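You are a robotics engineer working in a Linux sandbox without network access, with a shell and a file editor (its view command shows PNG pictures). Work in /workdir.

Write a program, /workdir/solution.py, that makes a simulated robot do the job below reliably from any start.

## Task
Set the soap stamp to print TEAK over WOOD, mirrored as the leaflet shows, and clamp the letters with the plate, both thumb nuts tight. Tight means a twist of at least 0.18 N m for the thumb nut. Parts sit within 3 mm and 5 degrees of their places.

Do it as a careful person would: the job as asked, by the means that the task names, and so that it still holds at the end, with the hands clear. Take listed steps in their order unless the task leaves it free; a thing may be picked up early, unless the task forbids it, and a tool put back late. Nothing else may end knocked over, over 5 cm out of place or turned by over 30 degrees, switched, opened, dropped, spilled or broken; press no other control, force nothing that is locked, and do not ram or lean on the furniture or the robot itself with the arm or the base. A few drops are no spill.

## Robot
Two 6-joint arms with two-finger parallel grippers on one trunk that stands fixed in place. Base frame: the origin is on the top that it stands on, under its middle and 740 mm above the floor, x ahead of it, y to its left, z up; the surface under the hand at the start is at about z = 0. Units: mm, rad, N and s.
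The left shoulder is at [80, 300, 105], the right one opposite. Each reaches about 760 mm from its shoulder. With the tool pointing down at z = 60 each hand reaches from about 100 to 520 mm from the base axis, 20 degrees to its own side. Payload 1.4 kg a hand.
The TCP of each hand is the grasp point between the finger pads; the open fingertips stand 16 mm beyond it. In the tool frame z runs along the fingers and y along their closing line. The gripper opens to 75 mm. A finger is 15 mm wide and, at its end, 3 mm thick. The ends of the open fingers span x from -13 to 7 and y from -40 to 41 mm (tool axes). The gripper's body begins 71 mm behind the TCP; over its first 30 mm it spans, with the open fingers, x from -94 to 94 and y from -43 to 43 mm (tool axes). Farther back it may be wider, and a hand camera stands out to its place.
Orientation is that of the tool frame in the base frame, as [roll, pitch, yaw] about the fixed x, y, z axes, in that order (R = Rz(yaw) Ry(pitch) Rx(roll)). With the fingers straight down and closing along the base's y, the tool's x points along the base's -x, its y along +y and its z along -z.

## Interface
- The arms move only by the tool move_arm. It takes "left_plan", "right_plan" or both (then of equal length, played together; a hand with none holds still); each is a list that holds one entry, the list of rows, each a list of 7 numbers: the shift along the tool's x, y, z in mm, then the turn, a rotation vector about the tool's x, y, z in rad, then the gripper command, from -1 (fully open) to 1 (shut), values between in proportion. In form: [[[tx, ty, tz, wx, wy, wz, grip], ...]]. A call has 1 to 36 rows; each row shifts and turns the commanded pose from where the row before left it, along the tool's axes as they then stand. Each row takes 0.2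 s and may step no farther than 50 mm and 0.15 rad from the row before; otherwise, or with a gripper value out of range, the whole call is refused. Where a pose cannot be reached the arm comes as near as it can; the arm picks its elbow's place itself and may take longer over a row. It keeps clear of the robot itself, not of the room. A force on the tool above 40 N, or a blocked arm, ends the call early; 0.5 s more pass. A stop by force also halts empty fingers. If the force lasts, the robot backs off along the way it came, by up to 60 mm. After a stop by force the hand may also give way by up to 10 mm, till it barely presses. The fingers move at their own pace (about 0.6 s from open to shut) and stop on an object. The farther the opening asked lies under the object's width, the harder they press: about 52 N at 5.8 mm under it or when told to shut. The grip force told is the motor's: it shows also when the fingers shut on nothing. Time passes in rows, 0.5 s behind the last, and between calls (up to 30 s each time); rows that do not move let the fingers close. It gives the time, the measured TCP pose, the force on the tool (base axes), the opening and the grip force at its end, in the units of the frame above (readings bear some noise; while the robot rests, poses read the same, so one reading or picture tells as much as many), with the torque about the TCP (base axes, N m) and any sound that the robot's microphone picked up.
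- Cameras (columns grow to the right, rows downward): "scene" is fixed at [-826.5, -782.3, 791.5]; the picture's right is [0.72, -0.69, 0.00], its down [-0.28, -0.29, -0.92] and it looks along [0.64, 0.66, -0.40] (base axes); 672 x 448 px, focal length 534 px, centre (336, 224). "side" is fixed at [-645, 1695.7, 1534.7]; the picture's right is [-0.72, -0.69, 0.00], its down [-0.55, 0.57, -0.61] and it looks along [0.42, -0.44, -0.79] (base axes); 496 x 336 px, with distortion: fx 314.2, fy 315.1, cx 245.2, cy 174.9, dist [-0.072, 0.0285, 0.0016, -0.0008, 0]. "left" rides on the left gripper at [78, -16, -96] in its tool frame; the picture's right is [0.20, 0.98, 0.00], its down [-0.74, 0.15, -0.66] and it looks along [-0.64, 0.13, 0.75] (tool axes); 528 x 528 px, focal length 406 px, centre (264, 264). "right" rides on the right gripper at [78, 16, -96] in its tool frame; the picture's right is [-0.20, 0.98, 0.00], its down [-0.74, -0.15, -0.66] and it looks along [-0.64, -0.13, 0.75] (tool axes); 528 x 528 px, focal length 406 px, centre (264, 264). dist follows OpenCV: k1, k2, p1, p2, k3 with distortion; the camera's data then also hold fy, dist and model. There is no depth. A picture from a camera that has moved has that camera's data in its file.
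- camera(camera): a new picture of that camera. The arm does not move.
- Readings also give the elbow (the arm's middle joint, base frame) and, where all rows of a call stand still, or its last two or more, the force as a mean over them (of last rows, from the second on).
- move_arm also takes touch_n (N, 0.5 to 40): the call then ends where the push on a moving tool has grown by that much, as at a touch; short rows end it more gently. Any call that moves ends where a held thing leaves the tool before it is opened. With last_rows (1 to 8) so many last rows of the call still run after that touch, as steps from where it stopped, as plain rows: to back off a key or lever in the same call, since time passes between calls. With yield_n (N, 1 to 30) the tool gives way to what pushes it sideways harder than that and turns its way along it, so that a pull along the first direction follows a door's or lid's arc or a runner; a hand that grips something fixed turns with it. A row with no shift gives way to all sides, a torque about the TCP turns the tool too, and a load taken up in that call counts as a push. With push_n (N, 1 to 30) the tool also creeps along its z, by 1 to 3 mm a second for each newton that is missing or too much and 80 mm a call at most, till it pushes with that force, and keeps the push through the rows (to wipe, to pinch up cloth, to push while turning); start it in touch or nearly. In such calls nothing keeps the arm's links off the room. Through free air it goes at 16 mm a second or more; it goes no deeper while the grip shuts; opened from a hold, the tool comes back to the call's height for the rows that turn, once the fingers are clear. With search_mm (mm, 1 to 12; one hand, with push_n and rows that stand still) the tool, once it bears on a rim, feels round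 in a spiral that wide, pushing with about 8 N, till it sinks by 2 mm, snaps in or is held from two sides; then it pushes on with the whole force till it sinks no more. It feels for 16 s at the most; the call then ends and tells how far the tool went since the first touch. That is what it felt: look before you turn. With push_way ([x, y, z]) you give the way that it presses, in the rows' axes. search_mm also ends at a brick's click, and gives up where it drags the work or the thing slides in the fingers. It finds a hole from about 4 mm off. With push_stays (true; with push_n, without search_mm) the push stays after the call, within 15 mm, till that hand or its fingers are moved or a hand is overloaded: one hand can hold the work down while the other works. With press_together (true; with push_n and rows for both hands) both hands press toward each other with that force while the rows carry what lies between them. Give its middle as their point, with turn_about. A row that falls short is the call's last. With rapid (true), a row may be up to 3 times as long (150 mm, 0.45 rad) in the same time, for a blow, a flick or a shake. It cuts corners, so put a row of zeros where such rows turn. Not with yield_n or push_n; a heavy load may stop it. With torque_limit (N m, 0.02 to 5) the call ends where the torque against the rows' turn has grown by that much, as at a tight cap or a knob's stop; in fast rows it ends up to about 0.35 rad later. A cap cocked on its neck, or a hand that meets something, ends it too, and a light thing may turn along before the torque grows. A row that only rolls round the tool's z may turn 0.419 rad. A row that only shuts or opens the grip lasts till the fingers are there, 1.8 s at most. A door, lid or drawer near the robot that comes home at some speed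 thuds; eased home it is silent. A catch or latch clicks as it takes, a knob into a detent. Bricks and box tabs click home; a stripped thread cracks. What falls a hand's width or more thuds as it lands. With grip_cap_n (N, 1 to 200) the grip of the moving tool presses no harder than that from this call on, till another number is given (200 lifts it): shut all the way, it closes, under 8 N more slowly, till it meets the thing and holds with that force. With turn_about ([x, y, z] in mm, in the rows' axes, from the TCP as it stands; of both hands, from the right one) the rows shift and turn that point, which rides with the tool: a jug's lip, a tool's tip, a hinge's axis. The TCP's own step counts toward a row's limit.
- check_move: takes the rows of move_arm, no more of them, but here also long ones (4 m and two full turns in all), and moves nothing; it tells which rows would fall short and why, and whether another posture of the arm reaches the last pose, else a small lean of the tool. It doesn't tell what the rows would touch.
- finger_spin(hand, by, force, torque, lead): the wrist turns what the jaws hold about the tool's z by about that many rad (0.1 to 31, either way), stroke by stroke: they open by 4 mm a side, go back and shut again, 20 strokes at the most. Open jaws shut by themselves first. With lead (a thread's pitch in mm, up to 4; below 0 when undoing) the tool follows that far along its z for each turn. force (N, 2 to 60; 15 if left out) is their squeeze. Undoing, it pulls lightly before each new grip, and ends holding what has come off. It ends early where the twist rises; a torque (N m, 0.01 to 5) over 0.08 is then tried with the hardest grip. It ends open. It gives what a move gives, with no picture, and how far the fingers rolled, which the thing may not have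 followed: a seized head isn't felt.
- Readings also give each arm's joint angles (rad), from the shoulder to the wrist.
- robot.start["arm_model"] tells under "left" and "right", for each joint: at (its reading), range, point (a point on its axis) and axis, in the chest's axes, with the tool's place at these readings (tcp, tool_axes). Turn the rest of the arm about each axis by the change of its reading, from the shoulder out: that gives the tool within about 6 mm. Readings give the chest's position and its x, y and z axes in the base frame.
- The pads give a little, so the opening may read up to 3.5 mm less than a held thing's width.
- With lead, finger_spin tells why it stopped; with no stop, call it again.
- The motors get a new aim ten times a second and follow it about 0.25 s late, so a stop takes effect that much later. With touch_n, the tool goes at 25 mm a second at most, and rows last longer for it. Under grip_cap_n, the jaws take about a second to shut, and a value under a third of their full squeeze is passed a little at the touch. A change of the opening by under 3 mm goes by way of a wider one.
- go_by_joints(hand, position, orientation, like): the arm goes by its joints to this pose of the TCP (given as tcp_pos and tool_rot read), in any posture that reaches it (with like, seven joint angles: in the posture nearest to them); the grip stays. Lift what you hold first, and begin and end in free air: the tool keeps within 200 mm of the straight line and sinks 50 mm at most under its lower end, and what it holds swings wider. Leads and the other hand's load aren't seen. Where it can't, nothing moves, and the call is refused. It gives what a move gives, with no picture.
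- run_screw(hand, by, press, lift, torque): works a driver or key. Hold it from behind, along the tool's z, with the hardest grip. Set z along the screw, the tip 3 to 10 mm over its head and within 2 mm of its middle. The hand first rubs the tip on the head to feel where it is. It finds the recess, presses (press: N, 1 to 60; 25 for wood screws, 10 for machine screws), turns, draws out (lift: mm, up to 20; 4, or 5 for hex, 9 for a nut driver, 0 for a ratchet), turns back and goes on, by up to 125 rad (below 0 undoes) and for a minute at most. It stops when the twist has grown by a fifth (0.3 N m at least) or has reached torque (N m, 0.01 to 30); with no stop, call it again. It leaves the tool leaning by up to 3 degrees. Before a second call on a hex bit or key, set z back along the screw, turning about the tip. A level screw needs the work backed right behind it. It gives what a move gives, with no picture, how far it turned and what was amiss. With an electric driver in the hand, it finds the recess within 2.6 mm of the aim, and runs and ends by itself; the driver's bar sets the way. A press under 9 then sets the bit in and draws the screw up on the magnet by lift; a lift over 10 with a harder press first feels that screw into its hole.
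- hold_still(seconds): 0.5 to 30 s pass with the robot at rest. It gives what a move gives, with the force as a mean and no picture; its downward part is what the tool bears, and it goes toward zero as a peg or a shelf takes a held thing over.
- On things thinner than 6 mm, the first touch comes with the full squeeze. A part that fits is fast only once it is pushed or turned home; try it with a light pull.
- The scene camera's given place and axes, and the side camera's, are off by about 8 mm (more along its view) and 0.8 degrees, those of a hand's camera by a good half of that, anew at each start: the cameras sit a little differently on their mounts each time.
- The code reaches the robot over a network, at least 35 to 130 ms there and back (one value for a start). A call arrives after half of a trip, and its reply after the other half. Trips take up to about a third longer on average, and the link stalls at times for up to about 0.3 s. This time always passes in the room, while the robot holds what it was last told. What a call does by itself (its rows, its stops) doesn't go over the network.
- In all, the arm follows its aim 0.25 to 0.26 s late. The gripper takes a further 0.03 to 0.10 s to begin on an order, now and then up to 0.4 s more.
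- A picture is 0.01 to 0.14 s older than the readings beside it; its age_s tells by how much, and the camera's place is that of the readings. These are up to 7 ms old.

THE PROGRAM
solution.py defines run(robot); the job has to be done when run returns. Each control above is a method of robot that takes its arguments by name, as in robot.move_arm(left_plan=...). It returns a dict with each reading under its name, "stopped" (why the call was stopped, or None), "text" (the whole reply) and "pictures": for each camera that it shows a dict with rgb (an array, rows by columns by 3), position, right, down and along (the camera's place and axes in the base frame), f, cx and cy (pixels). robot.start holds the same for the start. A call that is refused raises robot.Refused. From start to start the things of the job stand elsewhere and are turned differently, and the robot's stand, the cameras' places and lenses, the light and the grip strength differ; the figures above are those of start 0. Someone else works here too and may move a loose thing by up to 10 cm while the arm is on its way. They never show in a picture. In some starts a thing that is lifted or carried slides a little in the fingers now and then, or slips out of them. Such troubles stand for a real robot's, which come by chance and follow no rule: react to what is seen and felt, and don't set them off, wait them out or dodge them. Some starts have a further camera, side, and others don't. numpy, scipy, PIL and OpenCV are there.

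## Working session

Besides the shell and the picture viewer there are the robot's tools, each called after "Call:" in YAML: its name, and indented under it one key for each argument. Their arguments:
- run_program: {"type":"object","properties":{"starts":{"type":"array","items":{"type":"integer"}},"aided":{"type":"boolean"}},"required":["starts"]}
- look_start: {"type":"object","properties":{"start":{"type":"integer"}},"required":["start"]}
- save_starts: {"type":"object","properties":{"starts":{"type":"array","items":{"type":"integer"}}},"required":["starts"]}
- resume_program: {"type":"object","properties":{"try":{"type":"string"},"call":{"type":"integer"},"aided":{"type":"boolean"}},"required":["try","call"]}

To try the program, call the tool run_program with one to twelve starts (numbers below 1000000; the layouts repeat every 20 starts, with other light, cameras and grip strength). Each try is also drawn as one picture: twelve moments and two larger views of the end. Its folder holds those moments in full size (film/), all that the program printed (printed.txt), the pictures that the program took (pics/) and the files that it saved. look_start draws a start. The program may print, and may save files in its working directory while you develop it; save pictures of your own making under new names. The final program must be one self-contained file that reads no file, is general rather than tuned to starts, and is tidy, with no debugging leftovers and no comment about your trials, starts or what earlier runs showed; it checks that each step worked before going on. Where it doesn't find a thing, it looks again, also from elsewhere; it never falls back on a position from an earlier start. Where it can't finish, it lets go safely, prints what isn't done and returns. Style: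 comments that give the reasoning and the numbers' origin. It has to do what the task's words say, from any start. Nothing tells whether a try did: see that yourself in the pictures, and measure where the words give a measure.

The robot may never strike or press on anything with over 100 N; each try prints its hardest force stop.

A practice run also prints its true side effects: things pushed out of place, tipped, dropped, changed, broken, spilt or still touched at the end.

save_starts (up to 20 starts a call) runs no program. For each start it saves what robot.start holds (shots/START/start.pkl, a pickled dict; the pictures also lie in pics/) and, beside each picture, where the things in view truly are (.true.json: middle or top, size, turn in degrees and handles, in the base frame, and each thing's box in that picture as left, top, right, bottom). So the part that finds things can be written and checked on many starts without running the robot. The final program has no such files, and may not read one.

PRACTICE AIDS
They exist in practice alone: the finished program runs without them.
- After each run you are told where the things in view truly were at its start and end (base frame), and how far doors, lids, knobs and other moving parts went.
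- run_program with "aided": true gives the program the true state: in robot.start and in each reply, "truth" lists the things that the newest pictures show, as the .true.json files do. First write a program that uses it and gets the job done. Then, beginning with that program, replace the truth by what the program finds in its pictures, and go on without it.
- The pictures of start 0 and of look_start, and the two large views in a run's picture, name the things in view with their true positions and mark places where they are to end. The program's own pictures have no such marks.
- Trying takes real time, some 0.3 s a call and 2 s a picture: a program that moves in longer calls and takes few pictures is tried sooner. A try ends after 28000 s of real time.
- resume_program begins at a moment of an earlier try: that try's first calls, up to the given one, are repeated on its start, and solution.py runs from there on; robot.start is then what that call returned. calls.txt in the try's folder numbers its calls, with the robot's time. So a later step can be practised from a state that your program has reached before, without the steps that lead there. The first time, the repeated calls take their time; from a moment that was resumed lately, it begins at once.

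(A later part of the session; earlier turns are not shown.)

Call:
run_program:
  starts: [160,161,162,163,164,165,166,167,168,169,170,171]
  aided: true

```text
start 160: the program ran to its end; ended at 831 s after 428 calls; force stops 0; side effects: none; picture: runs/030_start160/film.png
truly, at the start (base frame, mm): letter t block middle [346.0, -278.0, 26.0], turned 33.0 degrees; letter e block middle [165.0, 0.0, 9.0], turned -94.0 degrees; letter a block middle [421.0, -383.0, 26.0], turned -78.0 degrees; letter k block middle [336.0, -57.0, 26.0], turned -48.0 degrees; letter w block middle [264.0, 120.0, 26.0], turned 81.0 degrees; letter o block middle [452.0, 311.0, 26.0], turned 144.0 degrees; letter d block middle [307.0, -222.0, 26.0], turned 122.0 degrees; keeper plate middle [282.0, -30.0, 22.0], turned -90.0 degrees; thumb nut middle [345.0, 149.0, 17.0], turned -12.0 degrees; thumb nut middle [291.0, -264.0, 17.0], turned -5.0 degrees; letter n block middle [452.0, -305.0, 26.0], turned -90.0 degrees; letter i block middle [387.0, 245.0, 26.0], turned 90.0 degrees; letter l block middle [452.0, 190.0, 26.0], turned -90.0 degrees; type holder middle [397.0, -30.0, 24.0], turned -90.0 degrees; stamp board middle [367.0, -30.0, 10.0], turned -90.0 degrees; leaflet middle [632.0, -30.0, 133.0], turned -90.0 degrees
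truly, at the end (base frame, mm): letter t block middle [414.0, -56.0, 34.0], turned -90.0 degrees; letter e block middle [414.0, -39.0, 34.0], turned -90.0 degrees; letter a block middle [414.0, -21.0, 34.0], turned -90.0 degrees; letter k block middle [415.0, -3.0, 34.0], turned -90.0 degrees; letter w block middle [380.0, -57.0, 34.0], turned -90.0 degrees; letter o block middle [380.0, -21.0, 34.0], turned 88.0 degrees; letter o block middle [381.0, -38.0, 34.0], turned 90.0 degrees; letter d block middle [380.0, -3.0, 34.0], turned -89.0 degrees; keeper plate middle [282.0, -30.0, 22.0], turned -90.0 degrees; thumb nut middle [345.0, 149.0, 17.0], turned -12.0 degrees; thumb nut middle [291.0, -264.0, 17.0], turned -5.0 degrees; letter i block middle [387.0, 245.0, 26.0], turned 90.0 degrees; letter n block middle [452.0, -305.0, 26.0], turned -90.0 degrees; letter l block middle [452.0, 190.0, 26.0], turned -90.0 degrees; short divider middle [212.0, -330.0, -270.0], turned -90.0 degrees; slat middle [147.0, -815.0, 9.0], turned -92.0 degrees
Not done: plate, thumb nut, thumb nut. The first of these failed, as dev: letters only.

start 161: the program ran to its end; ended at 1074 s after 366 calls; force stops 0; side effects: none; picture: runs/030_start161/film.png
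truly, at the start (base frame, mm): letter t block middle [356.0, -193.0, 26.0], turned 103.0 degrees; letter e block middle [295.0, 322.0, 26.0], turned -4.0 degrees; letter a block middle [263.0, -164.0, 26.0], turned -3.0 degrees; letter k block middle [465.0, 237.0, 26.0], turned 164.0 degrees; letter w block middle [258.0, 265.0, 26.0], turned -19.0 degrees; letter o block middle [611.0, -193.0, 17.0], turned 101.0 degrees; letter o block middle [247.0, 190.0, 26.0], turned -82.0 degrees; letter d block middle [511.0, -143.0, 26.0], turned 102.0 degrees; keeper plate middle [282.0, 70.0, 22.0], turned -90.0 degrees; thumb nut middle [344.0, 302.0, 17.0], turned -29.0 degrees; thumb nut middle [426.0, -294.0, 17.0], turned 138.0 degrees; letter i block middle [387.0, 345.0, 26.0], turned 90.0 degrees; letter l block middle [452.0, 290.0, 26.0], turned -90.0 degrees; letter n block middle [452.0, -205.0, 26.0], turned -90.0 degrees; type holder middle [397.0, 70.0, 24.0], turned -90.0 degrees; stamp board middle [367.0, 70.0, 10.0], turned -90.0 degrees
truly, at the end (base frame, mm): letter t block middle [414.0, 42.0, 35.0], turned -90.0 degrees; letter e block middle [414.0, 60.0, 40.0], turned -90.0 degrees; letter a block middle [263.0, -164.0, 26.0], turned -3.0 degrees; letter k block middle [465.0, 237.0, 26.0], turned 164.0 degrees; letter w block middle [258.0, 265.0, 26.0], turned -19.0 degrees; letter o block middle [611.0, -193.0, 17.0], turned 101.0 degrees; letter o block middle [247.0, 190.0, 26.0], turned -82.0 degrees; letter d block middle [511.0, -143.0, 26.0], turned 102.0 degrees; keeper plate middle [282.0, 70.0, 22.0], turned -90.0 degrees; thumb nut middle [344.0, 302.0, 17.0], turned -29.0 degrees; thumb nut middle [426.0, -294.0, 17.0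], turned 138.0 degrees; letter i block middle [387.0, 345.0, 26.0], turned 90.0 degrees; letter l block middle [452.0, 290.0, 26.0], turned -90.0 degrees; slat middle [147.0, -715.0, 9.0], turned -92.0 degrees; letter n block middle [452.0, -205.0, 26.0], turned -90.0 degrees; stamp board middle [367.0, 70.0, 10.0], turned -90.0 degrees
Not done: letter E, letter A, letter K, letter W, letter O, letter O, letter D, plate, thumb nut, thumb nut. The first of these failed, as the next part is not to be found.

start 162: the program ran to its end; ended at 847 s after 428 calls; force stops 0; side effects: none; picture: runs/030_start162/film.png
truly, at the start (base frame, mm): letter t block middle [461.0, -146.0, 26.0], turned 44.0 degrees; letter e block middle [558.0, 252.0, 8.0], turned -179.0 degrees; letter a block middle [410.0, -375.0, 26.0], turned -125.0 degrees; letter k block middle [498.0, 174.0, 26.0], turned 134.0 degrees; letter w block middle [494.0, 114.0, 26.0], turned 174.0 degrees; letter o block middle [280.0, -339.0, 26.0], turned 86.0 degrees; letter o block middle [202.0, -52.0, 17.0], turned -130.0 degrees; letter d block middle [185.0, -133.0, 17.0], turned 130.0 degrees; keeper plate middle [282.0, -80.0, 22.0], turned -90.0 degrees; thumb nut middle [457.0, 292.0, 17.0], turned 3.0 degrees; thumb nut middle [322.0, -388.0, 17.0], turned 45.0 degrees; letter n block middle [452.0, -355.0, 26.0], turned -90.0 degrees; letter i block middle [387.0, 195.0, 26.0], turned 90.0 degrees; letter l block middle [452.0, 140.0, 26.0], turned -90.0 degrees; type holder middle [397.0, -80.0, 24.0], turned -90.0 degrees; stamp board middle [367.0, -80.0, 10.0], turned -90.0 degrees
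truly, at the end (base frame, mm): letter t block middle [414.0, -107.0, 34.0], turned -91.0 degrees; letter e block middle [414.0, -90.0, 34.0], turned -90.0 degrees; letter a block middle [414.0, -72.0, 34.0], turned -89.0 degrees; letter k block middle [414.0, -54.0, 34.0], turned -90.0 degrees; letter w block middle [380.0, -108.0, 34.0], turned -89.0 degrees; letter o block middle [380.0, -90.0, 34.0], turned 90.0 degrees; letter o block middle [380.0, -72.0, 34.0], turned 90.0 degrees; letter d block middle [380.0, -54.0, 34.0], turned -90.0 degrees; keeper plate middle [282.0, -80.0, 22.0], turned -90.0 degrees; thumb nut middle [457.0, 292.0, 17.0], turned 3.0 degrees; thumb nut middle [322.0, -388.0, 17.0], turned 45.0 degrees; letter n block middle [452.0, -355.0, 26.0], turned -90.0 degrees; letter i block middle [387.0, 195.0, 26.0], turned 90.0 degrees; letter l block middle [452.0, 140.0, 26.0], turned -90.0 degrees; stamp board middle [367.0, -80.0, 10.0], turned -90.0 degrees; type holder middle [397.0, -81.0, 24.0], turned -90.0 degrees
Not done: plate, thumb nut, thumb nut. The first of these failed, as dev: letters only.

start 163: the program ran to its end; ended at 629 s after 234 calls; force stops 0; side effects: none; picture: runs/030_start163/film.png
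truly, at the start (base frame, mm): letter t block middle [347.0, -255.0, 26.0], turned 160.0 degrees; letter e block middle [205.0, 91.0, 17.0], turned -33.0 degrees; letter a block middle [502.0, 5.0, 26.0], turned -171.0 degrees; letter k block middle [343.0, 227.0, 26.0], turned -103.0 degrees; letter w block middle [462.0, 327.0, 26.0], turned -147.0 degrees; letter o block middle [230.0, -214.0, 26.0], turned -59.0 degrees; letter o block middle [181.0, 47.0, 9.0], turned -100.0 degrees; letter d block middle [291.0, -313.0, 26.0], turned -126.0 degrees; keeper plate middle [282.0, -30.0, 22.0], turned -90.0 degrees; thumb nut middle [205.0, -155.0, 10.0], turned 39.0 degrees; thumb nut middle [149.0, -99.0, 8.0], turned -89.0 degrees; letter n block middle [452.0, -305.0, 26.0], turned -90.0 degrees; letter i block middle [387.0, 245.0, 26.0], turned 90.0 degrees; letter l block middle [452.0, 190.0, 26.0], turned -90.0 degrees; type holder middle [397.0, -30.0, 24.0], turned -90.0 degrees; stamp board middle [367.0, -30.0, 10.0], turned -90.0 degrees
truly, at the end (base frame, mm): letter t block middle [414.0, -57.0, 34.0], turned -91.0 degrees; letter e block middle [414.0, -39.0, 34.0], turned -90.0 degrees; letter a block middle [522.0, 7.0, 16.0], turned 0.0 degrees; letter k block middle [343.0, 227.0, 26.0], turned -103.0 degrees; letter w block middle [462.0, 327.0, 26.0], turned -147.0 degrees; letter o block middle [230.0, -214.0, 26.0], turned -59.0 degrees; letter o block middle [432.0, 102.0, 26.0], turned 137.0 degrees; letter d block middle [291.0, -313.0, 26.0], turned -126.0 degrees; keeper plate middle [282.0, -30.0, 22.0], turned -90.0 degrees; thumb nut middle [205.0, -154.0, 9.0], turned 39.0 degrees; thumb nut middle [149.0, -99.0, 8.0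], turned -89.0 degrees; letter i block middle [387.0, 245.0, 26.0], turned 90.0 degrees; letter n block middle [452.0, -305.0, 26.0], turned -90.0 degrees; letter l block middle [452.0, 190.0, 26.0], turned -90.0 degrees; stamp board middle [367.0, -30.0, 10.0], turned -90.0 degrees
Not done: letter A, letter K, letter W, letter O, letter O, letter D, plate, thumb nut, thumb nut. The first of these failed, as no hand can take it.

start 164: the program ran to its end; ended at 1326 s after 620 calls; force stops 0; side effects: none; picture: runs/030_start164/film.png
truly, at the start (base frame, mm): letter t block middle [289.0, -167.0, 26.0], turned 76.0 degrees; letter e block middle [225.0, 29.0, 26.0], turned -62.0 degrees; letter a block middle [363.0, -283.0, 26.0], turned -49.0 degrees; letter k block middle [347.0, 290.0, 26.0], turned -56.0 degrees; letter w block middle [477.0, 425.0, 26.0], turned -52.0 degrees; letter o block middle [459.0, 29.0, 26.0], turned -93.0 degrees; letter o block middle [493.0, -13.0, 26.0], turned 37.0 degrees; letter d block middle [413.0, -227.0, 26.0], turned -170.0 degrees; keeper plate middle [282.0, 70.0, 22.0], turned -90.0 degrees; thumb nut middle [294.0, 287.0, 17.0], turned 36.0 degrees; thumb nut middle [470.0, 162.0, 17.0], turned -9.0 degrees; letter i block middle [387.0, 345.0, 26.0], turned 90.0 degrees; letter l block middle [452.0, 290.0, 26.0], turned -90.0 degrees; letter n block middle [452.0, -205.0, 26.0], turned -90.0 degrees; type holder middle [397.0, 70.0, 24.0], turned -90.0 degrees; stamp board middle [367.0, 70.0, 10.0], turned -90.0 degrees
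truly, at the end (base frame, mm): letter t block middle [414.0, 43.0, 34.0], turned -90.0 degrees; letter e block middle [414.0, 61.0, 34.0], turned -90.0 degrees; letter a block middle [414.0, 79.0, 34.0], turned -90.0 degrees; letter k block middle [414.0, 97.0, 34.0], turned -90.0 degrees; letter w block middle [380.0, 43.0, 34.0], turned -90.0 degrees; letter o block middle [380.0, 78.0, 34.0], turned -90.0 degrees; letter o block middle [380.0, 61.0, 34.0], turned 89.0 degrees; letter d block middle [381.0, 96.0, 34.0], turned -90.0 degrees; keeper plate middle [278.0, 64.0, 22.0], turned -91.0 degrees; thumb nut middle [294.0, 287.0, 17.0], turned 36.0 degrees; thumb nut middle [470.0, 162.0, 17.0], turned -9.0 degrees; letter i block middle [387.0, 345.0, 26.0], turned 90.0 degrees; letter l block middle [452.0, 290.0, 26.0], turned -90.0 degrees; slat middle [147.0, -715.0, 9.0], turned -92.0 degrees; stamp board middle [367.0, 70.0, 10.0], turned -90.0 degrees; type holder middle [398.0, 70.0, 24.0], turned -90.0 degrees
Not done: plate, thumb nut, thumb nut. The first of these failed, as dev: letters only.

start 165: the program ran to its end; ended at 914 s after 409 calls; force stops 0; side effects: none; picture: runs/030_start165/film.png
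truly, at the start (base frame, mm): letter t block middle [252.0, -217.0, 26.0], turned 147.0 degrees; letter e block middle [199.0, 218.0, 26.0], turned -5.0 degrees; letter a block middle [460.0, -260.0, 26.0], turned 25.0 degrees; letter k block middle [448.0, 45.0, 26.0], turned -60.0 degrees; letter w block middle [311.0, 286.0, 26.0], turned 45.0 degrees; letter o block middle [369.0, -251.0, 26.0], turned 122.0 degrees; letter o block middle [175.0, 51.0, 26.0], turned -61.0 degrees; letter d block middle [319.0, -356.0, 26.0], turned 161.0 degrees; keeper plate middle [232.0, -30.0, 22.0], turned -90.0 degrees; thumb nut middle [172.0, -96.0, 17.0], turned 96.0 degrees; thumb nut middle [422.0, -21.0, 17.0], turned 123.0 degrees; letter n block middle [402.0, -305.0, 26.0], turned -90.0 degrees; letter i block middle [337.0, 245.0, 26.0], turned 90.0 degrees; letter l block middle [402.0, 190.0, 26.0], turned -90.0 degrees; type holder middle [347.0, -30.0, 24.0], turned -90.0 degrees; stamp board middle [317.0, -30.0, 10.0], turned -90.0 degrees
truly, at the end (base frame, mm): letter t block middle [364.0, -57.0, 34.0], turned -91.0 degrees; letter e block middle [364.0, -39.0, 34.0], turned -90.0 degrees; letter a block middle [364.0, -21.0, 34.0], turned -90.0 degrees; letter k block middle [364.0, -3.0, 34.0], turned -90.0 degrees; letter w block middle [330.0, -57.0, 34.0], turned -89.0 degrees; letter o block middle [331.0, -40.0, 42.0], turned 91.0 degrees; letter o block middle [330.0, -21.0, 34.0], turned -90.0 degrees; letter d block middle [330.0, -3.0, 34.0], turned -92.0 degrees; keeper plate middle [232.0, -30.0, 22.0], turned -90.0 degrees; thumb nut middle [172.0, -96.0, 17.0], turned 96.0 degrees; thumb nut middle [422.0, -21.0, 17.0], turned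 123.0 degrees; letter i block middle [337.0, 245.0, 26.0], turned 90.0 degrees; letter n block middle [402.0, -305.0, 26.0], turned -90.0 degrees; letter l block middle [402.0, 190.0, 26.0], turned -90.0 degrees; stamp board middle [317.0, -30.0, 10.0], turned -90.0 degrees; type holder middle [347.0, -30.0, 24.0], turned -90.0 degrees
Not done: plate, thumb nut, thumb nut. The first of these failed, as dev: letters only.

start 166: the program ran to its end; ended at 1220 s after 486 calls; force stops 0; side effects: none; picture: runs/030_start166/film.png
truly, at the start (base frame, mm): letter t block middle [474.0, -37.0, 26.0], turned -168.0 degrees; letter e block middle [248.0, 202.0, 26.0], turned 8.0 degrees; letter a block middle [460.0, 133.0, 26.0], turned 12.0 degrees; letter k block middle [226.0, 141.0, 26.0], turned 20.0 degrees; letter w block middle [156.0, -80.0, 17.0], turned 175.0 degrees; letter o block middle [495.0, -301.0, 26.0], turned 160.0 degrees; letter o block middle [273.0, 93.0, 26.0], turned 49.0 degrees; letter d block middle [477.0, -133.0, 26.0], turned 126.0 degrees; keeper plate middle [282.0, -30.0, 22.0], turned -90.0 degrees; thumb nut middle [504.0, 319.0, 17.0], turned 63.0 degrees; thumb nut middle [285.0, -178.0, 17.0], turned -41.0 degrees; letter n block middle [452.0, -305.0, 26.0], turned -90.0 degrees; letter i block middle [387.0, 245.0, 26.0], turned 90.0 degrees; letter l block middle [452.0, 190.0, 26.0], turned -90.0 degrees; type holder middle [397.0, -30.0, 24.0], turned -90.0 degrees; stamp board middle [367.0, -30.0, 10.0], turned -90.0 degrees
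truly, at the end (base frame, mm): letter t block middle [414.0, -57.0, 34.0], turned -91.0 degrees; letter e block middle [414.0, -39.0, 34.0], turned -90.0 degrees; letter a block middle [414.0, -21.0, 34.0], turned -90.0 degrees; letter k block middle [414.0, -3.0, 34.0], turned -90.0 degrees; letter w block middle [381.0, -57.0, 34.0], turned -90.0 degrees; letter o block middle [381.0, -39.0, 34.0], turned -92.0 degrees; letter o block middle [380.0, -22.0, 34.0], turned 90.0 degrees; letter d block middle [381.0, -3.0, 41.0], turned -90.0 degrees; keeper plate middle [282.0, -30.0, 22.0], turned -90.0 degrees; thumb nut middle [504.0, 319.0, 17.0], turned 63.0 degrees; thumb nut middle [285.0, -178.0, 17.0], turned -41.0 degrees; letter i block middle [387.0, 245.0, 26.0], turned 90.0 degrees; letter n block middle [452.0, -305.0, 26.0], turned -90.0 degrees; letter l block middle [452.0, 190.0, 26.0], turned -90.0 degrees; stamp board middle [367.0, -30.0, 10.0], turned -90.0 degrees; type holder middle [397.0, -30.0, 24.0], turned -90.0 degrees
truly, parts that move: door lever turns from 0 (shut) to 40 (open) degrees: -0 at the start, -0 to -0 on the way, -0 at the end
Not done: letter D, plate, thumb nut, thumb nut. The first of these failed, as it is not where it was.

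start 167: the program ran to its end; ended at 1322 s after 528 calls; force stops 0; side effects: none; picture: runs/030_start167/film.png
truly, at the start (base frame, mm): letter t block middle [373.0, -207.0, 26.0], turned 142.0 degrees; letter e block middle [439.0, 183.0, 26.0], turned 99.0 degrees; letter a block middle [414.0, -137.0, 26.0], turned -109.0 degrees; letter k block middle [448.0, -10.0, 26.0], turned -155.0 degrees; letter w block middle [294.0, 282.0, 26.0], turned 153.0 degrees; letter o block middle [273.0, -261.0, 26.0], turned -71.0 degrees; letter o block middle [286.0, 134.0, 26.0], turned -162.0 degrees; letter d block middle [363.0, -348.0, 26.0], turned 5.0 degrees; keeper plate middle [232.0, 20.0, 22.0], turned -90.0 degrees; thumb nut middle [216.0, 237.0, 17.0], turned -59.0 degrees; thumb nut middle [312.0, -341.0, 17.0], turned 53.0 degrees; letter n block middle [402.0, -255.0, 26.0], turned -90.0 degrees; letter l block middle [402.0, 240.0, 26.0], turned -90.0 degrees; letter i block middle [337.0, 295.0, 26.0], turned 90.0 degrees; type holder middle [347.0, 20.0, 24.0], turned -90.0 degrees; stamp board middle [317.0, 20.0, 10.0], turned -90.0 degrees
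truly, at the end (base frame, mm): letter t block middle [365.0, -7.0, 34.0], turned -90.0 degrees; letter e block middle [365.0, 11.0, 34.0], turned -90.0 degrees; letter k block middle [364.0, 47.0, 34.0], turned -91.0 degrees; letter w block middle [330.0, -7.0, 34.0], turned -89.0 degrees; letter o block middle [352.0, -6.0, 55.0], turned -132.0 degrees; letter o block middle [330.0, 11.0, 34.0], turned 90.0 degrees; letter d block middle [363.0, -348.0, 26.0], turned 5.0 degrees; keeper plate middle [226.0, 15.0, 22.0], turned -91.0 degrees; thumb nut middle [216.0, 237.0, 17.0], turned -59.0 degrees; thumb nut middle [312.0, -341.0, 17.0], turned 53.0 degrees; letter i block middle [337.0, 295.0, 26.0], turned 90.0 degrees; letter n block middle [402.0, -255.0, 26.0], turned -90.0 degrees; letter l block middle [402.0, 240.0, 26.0], turned -90.0 degrees; stamp board middle [317.0, 20.0, 10.0], turned -90.0 degrees; type holder middle [347.0, 20.0, 24.0], turned -90.0 degrees
truly, parts that move: door lever turns from 0 (shut) to 40 (open) degrees: -0 at the start, -0 to -0 on the way, -0 at the end
Not done: letter O, letter D, plate, thumb nut, thumb nut. The first of these failed, as the next part is not to be found.

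start 168: the program ran to its end; ended at 952 s after 460 calls; force stops 0; side effects: none; picture: runs/030_start168/film.png
truly, at the start (base frame, mm): letter t block middle [171.0, -108.0, 17.0], turned 163.0 degrees; letter e block middle [485.0, 149.0, 26.0], turned -131.0 degrees; letter k block middle [459.0, -34.0, 26.0], turned -125.0 degrees; letter w block middle [654.0, 206.0, 17.0], turned 108.0 degrees; letter o block middle [338.0, -345.0, 26.0], turned 124.0 degrees; letter o block middle [265.0, 100.0, 26.0], turned 167.0 degrees; letter d block middle [356.0, -195.0, 26.0], turned 81.0 degrees; keeper plate middle [282.0, -30.0, 22.0], turned -90.0 degrees; thumb nut middle [435.0, 284.0, 17.0], turned 142.0 degrees; thumb nut middle [206.0, -169.0, 11.0], turned 112.0 degrees; letter n block middle [452.0, -305.0, 26.0], turned -90.0 degrees; letter i block middle [387.0, 245.0, 26.0], turned 90.0 degrees; letter l block middle [452.0, 190.0, 26.0], turned -90.0 degrees; type holder middle [397.0, -30.0, 24.0], turned -90.0 degrees; stamp board middle [367.0, -30.0, 10.0], turned -90.0 degrees; leaflet middle [632.0, -30.0, 133.0], turned -90.0 degrees
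truly, at the end (base frame, mm): letter t block middle [414.0, -57.0, 34.0], turned -91.0 degrees; letter e block middle [414.0, -39.0, 34.0], turned -89.0 degrees; letter a block middle [414.0, -21.0, 34.0], turned -90.0 degrees; letter k block middle [414.0, -3.0, 34.0], turned -90.0 degrees; letter w block middle [380.0, -57.0, 34.0], turned -89.0 degrees; letter o block middle [380.0, -39.0, 34.0], turned -90.0 degrees; letter o block middle [380.0, -21.0, 34.0], turned -90.0 degrees; letter d block middle [380.0, -3.0, 34.0], turned -90.0 degrees; keeper plate middle [282.0, -30.0, 22.0], turned -90.0 degrees; thumb nut middle [435.0, 284.0, 17.0], turned 142.0 degrees; thumb nut middle [206.0, -170.0, 11.0], turned 112.0 degrees; letter i block middle [387.0, 245.0, 26.0], turned 90.0 degrees; letter l block middle [452.0, 190.0, 26.0], turned -90.0 degrees; slat middle [147.0, -815.0, 9.0], turned -92.0 degrees; stamp board middle [367.0, -30.0, 10.0], turned -90.0 degrees
Not done: plate, thumb nut, thumb nut. The first of these failed, as dev: letters only.

start 169: the program ran to its end; ended at 1668 s after 772 calls; force stops 0; side effects: none; picture: runs/030_start169/film.png
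truly, at the start (base frame, mm): letter e block middle [101.0, -53.0, 17.0], turned 120.0 degrees; letter a block middle [173.0, -121.0, 26.0], turned 17.0 degrees; letter k block middle [174.0, 148.0, 26.0], turned 103.0 degrees; letter w block middle [298.0, 203.0, 26.0], turned -178.0 degrees; letter o block middle [244.0, -248.0, 26.0], turned -110.0 degrees; letter o block middle [532.0, 221.0, 17.0], turned 154.0 degrees; letter d block middle [418.0, -45.0, 26.0], turned 57.0 degrees; keeper plate middle [232.0, -30.0, 22.0], turned -90.0 degrees; thumb nut middle [407.0, 112.0, 17.0], turned -115.0 degrees; thumb nut middle [256.0, -329.0, 17.0], turned 63.0 degrees; letter n block middle [402.0, -305.0, 26.0], turned -90.0 degrees; letter i block middle [337.0, 245.0, 26.0], turned 90.0 degrees; letter l block middle [402.0, 190.0, 26.0], turned -90.0 degrees; type holder middle [347.0, -30.0, 24.0], turned -90.0 degrees; stamp board middle [317.0, -30.0, 10.0], turned -90.0 degrees; leaflet middle [582.0, -30.0, 133.0], turned -90.0 degrees
truly, at the end (base frame, mm): letter t block middle [364.0, -57.0, 34.0], turned -91.0 degrees; letter e block middle [364.0, -39.0, 34.0], turned -90.0 degrees; letter a block middle [364.0, -21.0, 34.0], turned -90.0 degrees; letter k block middle [364.0, -3.0, 34.0], turned -90.0 degrees; letter w block middle [330.0, -57.0, 34.0], turned -90.0 degrees; letter o block middle [330.0, -20.0, 34.0], turned 90.0 degrees; letter o block middle [330.0, -39.0, 34.0], turned 90.0 degrees; letter d block middle [330.0, -2.0, 34.0], turned -91.0 degrees; keeper plate middle [232.0, -30.0, 22.0], turned -90.0 degrees; thumb nut middle [407.0, 112.0, 17.0], turned -115.0 degrees; thumb nut middle [256.0, -329.0, 17.0], turned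 63.0 degrees; letter i block middle [337.0, 245.0, 26.0], turned 90.0 degrees; letter n block middle [402.0, -305.0, 26.0], turned -90.0 degrees; letter l block middle [402.0, 190.0, 26.0], turned -90.0 degrees; stamp board middle [317.0, -30.0, 10.0], turned -90.0 degrees; type holder middle [347.0, -29.0, 24.0], turned -90.0 degrees
Not done: plate, thumb nut, thumb nut. The first of these failed, as dev: letters only.

start 170: the program ran to its end; ended at 2241 s after 1069 calls; force stops 0; side effects: none; picture: runs/030_start170/film.png
truly, at the start (base frame, mm): letter t block middle [364.0, -248.0, 26.0], turned 38.0 degrees; letter e block middle [249.0, -175.0, 17.0], turned 15.0 degrees; letter a block middle [450.0, -266.0, 26.0], turned -59.0 degrees; letter k block middle [190.0, 63.0, 26.0], turned -107.0 degrees; letter w block middle [202.0, 124.0, 26.0], turned -106.0 degrees; letter o block middle [555.0, -310.0, 26.0], turned -96.0 degrees; letter o block middle [405.0, 219.0, 17.0], turned -89.0 degrees; letter d block middle [476.0, 13.0, 26.0], turned 80.0 degrees; keeper plate middle [362.0, -175.0, 22.0], turned -45.0 degrees; thumb nut middle [222.0, -55.0, 17.0], turned 159.0 degrees; thumb nut middle [405.0, -308.0, 17.0], turned -33.0 degrees; stamp board middle [422.0, -115.0, 10.0], turned -45.0 degrees; letter l block middle [327.0, 100.0, 26.0], turned -45.0 degrees; type holder middle [443.0, -94.0, 24.0], turned -45.0 degrees; letter i block middle [242.0, 93.0, 26.0], turned 135.0 degrees; letter n block middle [677.0, -250.0, 26.0], turned -45.0 degrees
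truly, at the end (base frame, mm): letter t block middle [480.0, -101.0, 34.0], turned -45.0 degrees; letter e block middle [468.0, -89.0, 34.0], turned -45.0 degrees; letter a block middle [454.0, -76.0, 34.0], turned -44.0 degrees; letter k block middle [442.0, -63.0, 34.0], turned -45.0 degrees; letter w block middle [456.0, -126.0, 34.0], turned -45.0 degrees; letter o block middle [429.0, -104.0, 33.0], turned -159.0 degrees; letter o block middle [452.0, -97.0, 33.0], turned -95.0 degrees; letter d block middle [480.0, 13.0, 26.0], turned 80.0 degrees; keeper plate middle [366.0, -176.0, 22.0], turned -45.0 degrees; thumb nut middle [226.0, -55.0, 17.0], turned 159.0 degrees; thumb nut middle [409.0, -308.0, 17.0], turned -33.0 degrees; letter i block middle [246.0, 93.0, 26.0], turned 135.0 degrees; door lever middle [114.0, 766.0, 281.0], turned to -0.0 degrees (shut 0.0, open 40.0); letter l block middle [331.0, 100.0, 26.0], turned -45.0 degrees; stamp board middle [426.0, -116.0, 10.0], turned -45.0 degrees; type holder middle [449.0, -94.0, 24.0], turned -45.0 degrees
truly, parts that move: door lever turns from 0 (shut) to 40 (open) degrees: -0 at the start, -0 to -0 on the way, -0 at the end
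Not done: letter O, letter O, letter D, plate, thumb nut, thumb nut. The first of these failed, as it does not go into its pocket.

start 171: the program ran to its end; ended at 1408 s after 576 calls; force stops 0; side effects: none; picture: runs/030_start171/film.png
truly, at the start (base frame, mm): letter t block middle [395.0, -146.0, 26.0], turned 157.0 degrees; letter e block middle [310.0, -50.0, 26.0], turned 63.0 degrees; letter a block middle [369.0, -298.0, 26.0], turned 135.0 degrees; letter k block middle [506.0, 0.0, 26.0], turned -94.0 degrees; letter w block middle [322.0, 314.0, 26.0], turned -139.0 degrees; letter o block middle [436.0, -152.0, 26.0], turned 135.0 degrees; letter o block middle [633.0, 323.0, 17.0], turned -61.0 degrees; letter d block middle [307.0, -145.0, 26.0], turned -99.0 degrees; keeper plate middle [282.0, 70.0, 22.0], turned -90.0 degrees; thumb nut middle [457.0, 361.0, 17.0], turned -161.0 degrees; thumb nut middle [319.0, 198.0, 17.0], turned 160.0 degrees; letter i block middle [387.0, 345.0, 26.0], turned 90.0 degrees; letter l block middle [452.0, 290.0, 26.0], turned -90.0 degrees; letter n block middle [452.0, -205.0, 26.0], turned -90.0 degrees; type holder middle [397.0, 70.0, 24.0], turned -90.0 degrees; stamp board middle [367.0, 70.0, 10.0], turned -90.0 degrees
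truly, at the end (base frame, mm): letter t block middle [414.0, 43.0, 34.0], turned -90.0 degrees; letter e block middle [414.0, 61.0, 34.0], turned -90.0 degrees; letter a block middle [445.0, 80.0, 26.0], turned -90.0 degrees; letter k block middle [414.0, 97.0, 34.0], turned -90.0 degrees; letter w block middle [380.0, 43.0, 34.0], turned -91.0 degrees; letter o block middle [380.0, 61.0, 34.0], turned -91.0 degrees; keeper plate middle [282.0, 70.0, 22.0], turned -90.0 degrees; thumb nut middle [319.0, 198.0, 17.0], turned 160.0 degrees; letter i block middle [387.0, 345.0, 26.0], turned 90.0 degrees; slat middle [147.0, -715.0, 9.0], turned -92.0 degrees; stamp board middle [367.0, 70.0, 10.0], turned -90.0 degrees; type holder middle [397.0, 70.0, 24.0], turned -90.0 degrees; washcloth middle [306.0, -804.0, 20.0], its own corners [[313.0, -807.0, 3.0], [360.0, -908.0, 3.0], [207.0, -781.0, 3.0], [350.0, -662.0, 4.0]], 32% lying open
Not done: letter D, plate, thumb nut, thumb nut. The first of these failed, as the next part is not to be found.
```

```bash
cd /workdir && for s in 160 161 162 163 164 165 166 167 168 169 170 171; do echo "== $s"; grep -E "FORCED|SETBACK|END" runs/030_start$s/log.txt | cut -c1-170 | head -40; done
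```

```text
== 160
[c221 p66 t456] FORCED DROP W [ 2.  1. 18.]
[c223 p66 t458] SETBACK forced drop
[c283 p84 t569] FORCED TOPPLE O [-5.  3.  0.]
[c311 p90 t621] SETBACK it does not stand right in its pocket
[c351 p100 t700] FORCED TOPPLE O [-3.  0.  0.]
[c372 p104 t729] SETBACK it does not stand right in its pocket
[c428 p117 t831] END real 1029 cpu 87
== 161
[c98 p37 t212] FORCED DROP E [-0. -0. 29.]
[c100 p37 t215] SETBACK forced drop
[c366 p142 t1074] END real 1067 cpu 147
== 162
[c150 p51 t319] FORCED DROP A [ 23. -18.  28.]
[c152 p51 t321] SETBACK forced drop
[c250 p77 t503] FORCED DROP W [-10.   8.  17.]
[c252 p77 t505] SETBACK forced drop
[c320 p96 t650] FORCED TOPPLE O [-3.  0.  0.]
[c346 p101 t701] SETBACK it does not stand right in its pocket
[c428 p118 t847] END real 1042 cpu 90
== 163
[c106 p37 t227] SETBACK stopped in row 8 (right hand): the held thing left the tool; the commanded pose is now the measured one
[c169 p59 t382] SETBACK stopped in row 9 (left hand): the held thing left the tool; the commanded pose is now the measured one
[c209 p73 t486] SETBACK there is no room for the fingers
[c212 p74 t502] SETBACK no hand can take it
[c214 p75 t516] SETBACK no hand can take it
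[c216 p76 t526] SETBACK no hand can take it
[c220 p77 t547] SETBACK no hand can take it
[c223 p78 t565] SETBACK no hand can take it
[c226 p79 t583] SETBACK no hand can take it
[c228 p80 t593] SETBACK no hand can take it
[c230 p81 t604] SETBACK no hand can take it
[c233 p82 t622] SETBACK no hand can take it
[c234 p82 t629] END real 823 cpu 147
== 164
[c136 p45 t281] SETBACK stopped in row 10 (left hand): the held thing left the tool; the commanded pose is now the measured one
[c253 p78 t535] FORCED TOPPLE W [-0. -3.  0.]
[c282 p80 t587] SETBACK it does not stand right in its pocket
[c313 p91 t689] SETBACK it is not where it was
[c321 p94 t708] SETBACK it is not where it was
[c329 p97 t732] SETBACK it is not where it was
[c335 p99 t753] SETBACK it is not where it was
[c356 p108 t808] SETBACK it is not where it was
[c428 p129 t939] FORCED DROP O [-10.  -2.  28.]
[c430 p129 t941] SETBACK forced drop
[c450 p136 t1003] SETBACK the fingers did not close on it
[c458 p138 t1028] SETBACK the fingers did not close on it
[c466 p140 t1054] SETBACK the fingers did not close on it
[c565 p166 t1237] FORCED TOPPLE D [-2.  1.  0.]
[c587 p170 t1272] SETBACK it does not stand right in its pocket
[c620 p178 t1326] END real 1532 cpu 202
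== 165
[c184 p56 t382] FORCED DROP W [ 24. -22.  22.]
[c186 p56 t384] SETBACK forced drop
[c253 p76 t534] FORCED TOPPLE O [-3.  7.  0.]
[c296 p87 t606] FORCED DROP D [ 24. -14.  32.]
[c298 p87 t608] SETBACK forced drop
[c310 p92 t652] SETBACK there is no room for the fingers
[c329 p99 t732] SETBACK it lies otherwise than it seemed to
[c331 p100 t742] SETBACK no hand can take it
[c409 p122 t914] END real 1181 cpu 145
== 166
[c186 p54 t384] FORCED TOPPLE O [-4.  6.  0.]
[c207 p58 t416] SETBACK it does not stand right in its pocket
[c244 p68 t492] FORCED TOPPLE O [-4.  6.  0.]
[c268 p73 t536] SETBACK it does not stand right in its pocket
[c306 p83 t612] FORCED DROP D [-8. -4. 23.]
[c308 p83 t614] SETBACK forced drop
[c336 p93 t708] SETBACK it is not where it was
[c338 p94 t713] SETBACK it lies otherwise than it seemed to
[c343 p96 t729] SETBACK it is not where it was
[c346 p97 t740] SETBACK it lies otherwise than it seemed to
[c351 p99 t757] SETBACK it is not where it was
[c356 p101 t779] SETBACK it is not where it was
[c361 p103 t800] SETBACK it is not where it was
[c367 p105 t827] SETBACK it is not where it was
[c477 p150 t1182] SETBACK no hand can take it
[c480 p151 t1196] SETBACK it lies otherwise than it seemed to
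[c485 p153 t1212] SETBACK it is not where it was
[c486 p153 t1220] END real 1379 cpu 163
== 167
[c164 p50 t340] FORCED TOPPLE W [-4. -3.  0.]
[c193 p52 t393] SETBACK it does not stand right in its pocket
[c279 p74 t552] FORCED DROP O [22.  1. 27.]
[c281 p74 t554] SETBACK forced drop
[c528 p169 t1322] END real 1344 cpu 140
== 168
[c197 p59 t409] FORCED DROP W [-20.  -2.  29.]
[c199 p59 t411] SETBACK forced drop
[c280 p81 t556] FORCED TOPPLE O [-3.  7.  0.]
[c308 p87 t614] SETBACK it does not stand right in its pocket
[c346 p97 t687] FORCED DROP D [23. -4. 30.]
[c348 p97 t689] SETBACK forced drop
[c460 p133 t952] END real 1142 cpu 104
== 169
[c57 p27 t133] SETBACK stopped in row 32 (right hand): the held thing left the tool; the commanded pose is now the measured one
[c98 p41 t222] SETBACK stopped in row 10 (right hand): the held thing left the tool; the commanded pose is now the measured one
[c185 p66 t426] SETBACK stopped in row 10 (right hand): the held thing left the tool; the commanded pose is now the measured one
[c256 p86 t582] SETBACK stopped in row 10 (right hand): the held thing left the tool; the commanded pose is now the measured one
[c348 p113 t790] SETBACK stopped in row 12 (left hand): the held thing left the tool; the commanded pose is now the measured one
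[c424 p136 t961] FORCED DROP W [-21.   2.  17.]
[c426 p136 t962] SETBACK forced drop
[c493 p155 t1100] FORCED DROP O [-7.  5. 25.]
[c495 p155 t1102] SETBACK forced drop
[c531 p166 t1189] SETBACK the arm does not get there
[c532 p166 t1192] SETBACK the arm does not get there
[c547 p170 t1215] SETBACK stopped in row 9 (right hand): the held thing left the tool; the commanded pose is now the measured one
[c688 p209 t1511] SETBACK the arm does not get there
[c689 p209 t1516] SETBACK the arm does not get there
[c714 p217 t1564] FORCED TOPPLE D [-3.  2.  0.]
[c739 p222 t1611] SETBACK it does not stand right in its pocket
[c772 p230 t1668] END real 1829 cpu 222
== 170
[c181 p54 t372] SETBACK there is no room for the fingers
[c208 p62 t425] FORCED DROP O [18. 19. 25.]
[c210 p62 t427] SETBACK forced drop
[c254 p76 t528] SETBACK something is in its way
[c273 p81 t564] SETBACK something is in its way
[c290 p86 t596] SETBACK something is in its way
[c307 p91 t626] SETBACK something is in its way
[c326 p96 t663] SETBACK something is in its way
[c473 p121 t971] SETBACK it does not go into its pocket
[c617 p146 t1277] SETBACK it does not go into its pocket
[c762 p172 t1587] SETBACK it does not go into its pocket
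[c912 p198 t1907] SETBACK it does not go into its pocket
[c1065 p223 t2230] SETBACK it does not go into its pocket
[c1069 p223 t2241] END real 3357 cpu 101
== 171
[c97 p37 t213] FORCED DROP E [-21. -17.  22.]
[c99 p37 t215] SETBACK forced drop
[c162 p55 t341] FORCED TOPPLE A [-5.  2.  0.]
[c300 p88 t592] FORCED DROP D [ 5.  9. 27.]
[c302 p88 t594] SETBACK forced drop
[c576 p201 t1408] END real 1448 cpu 156
```

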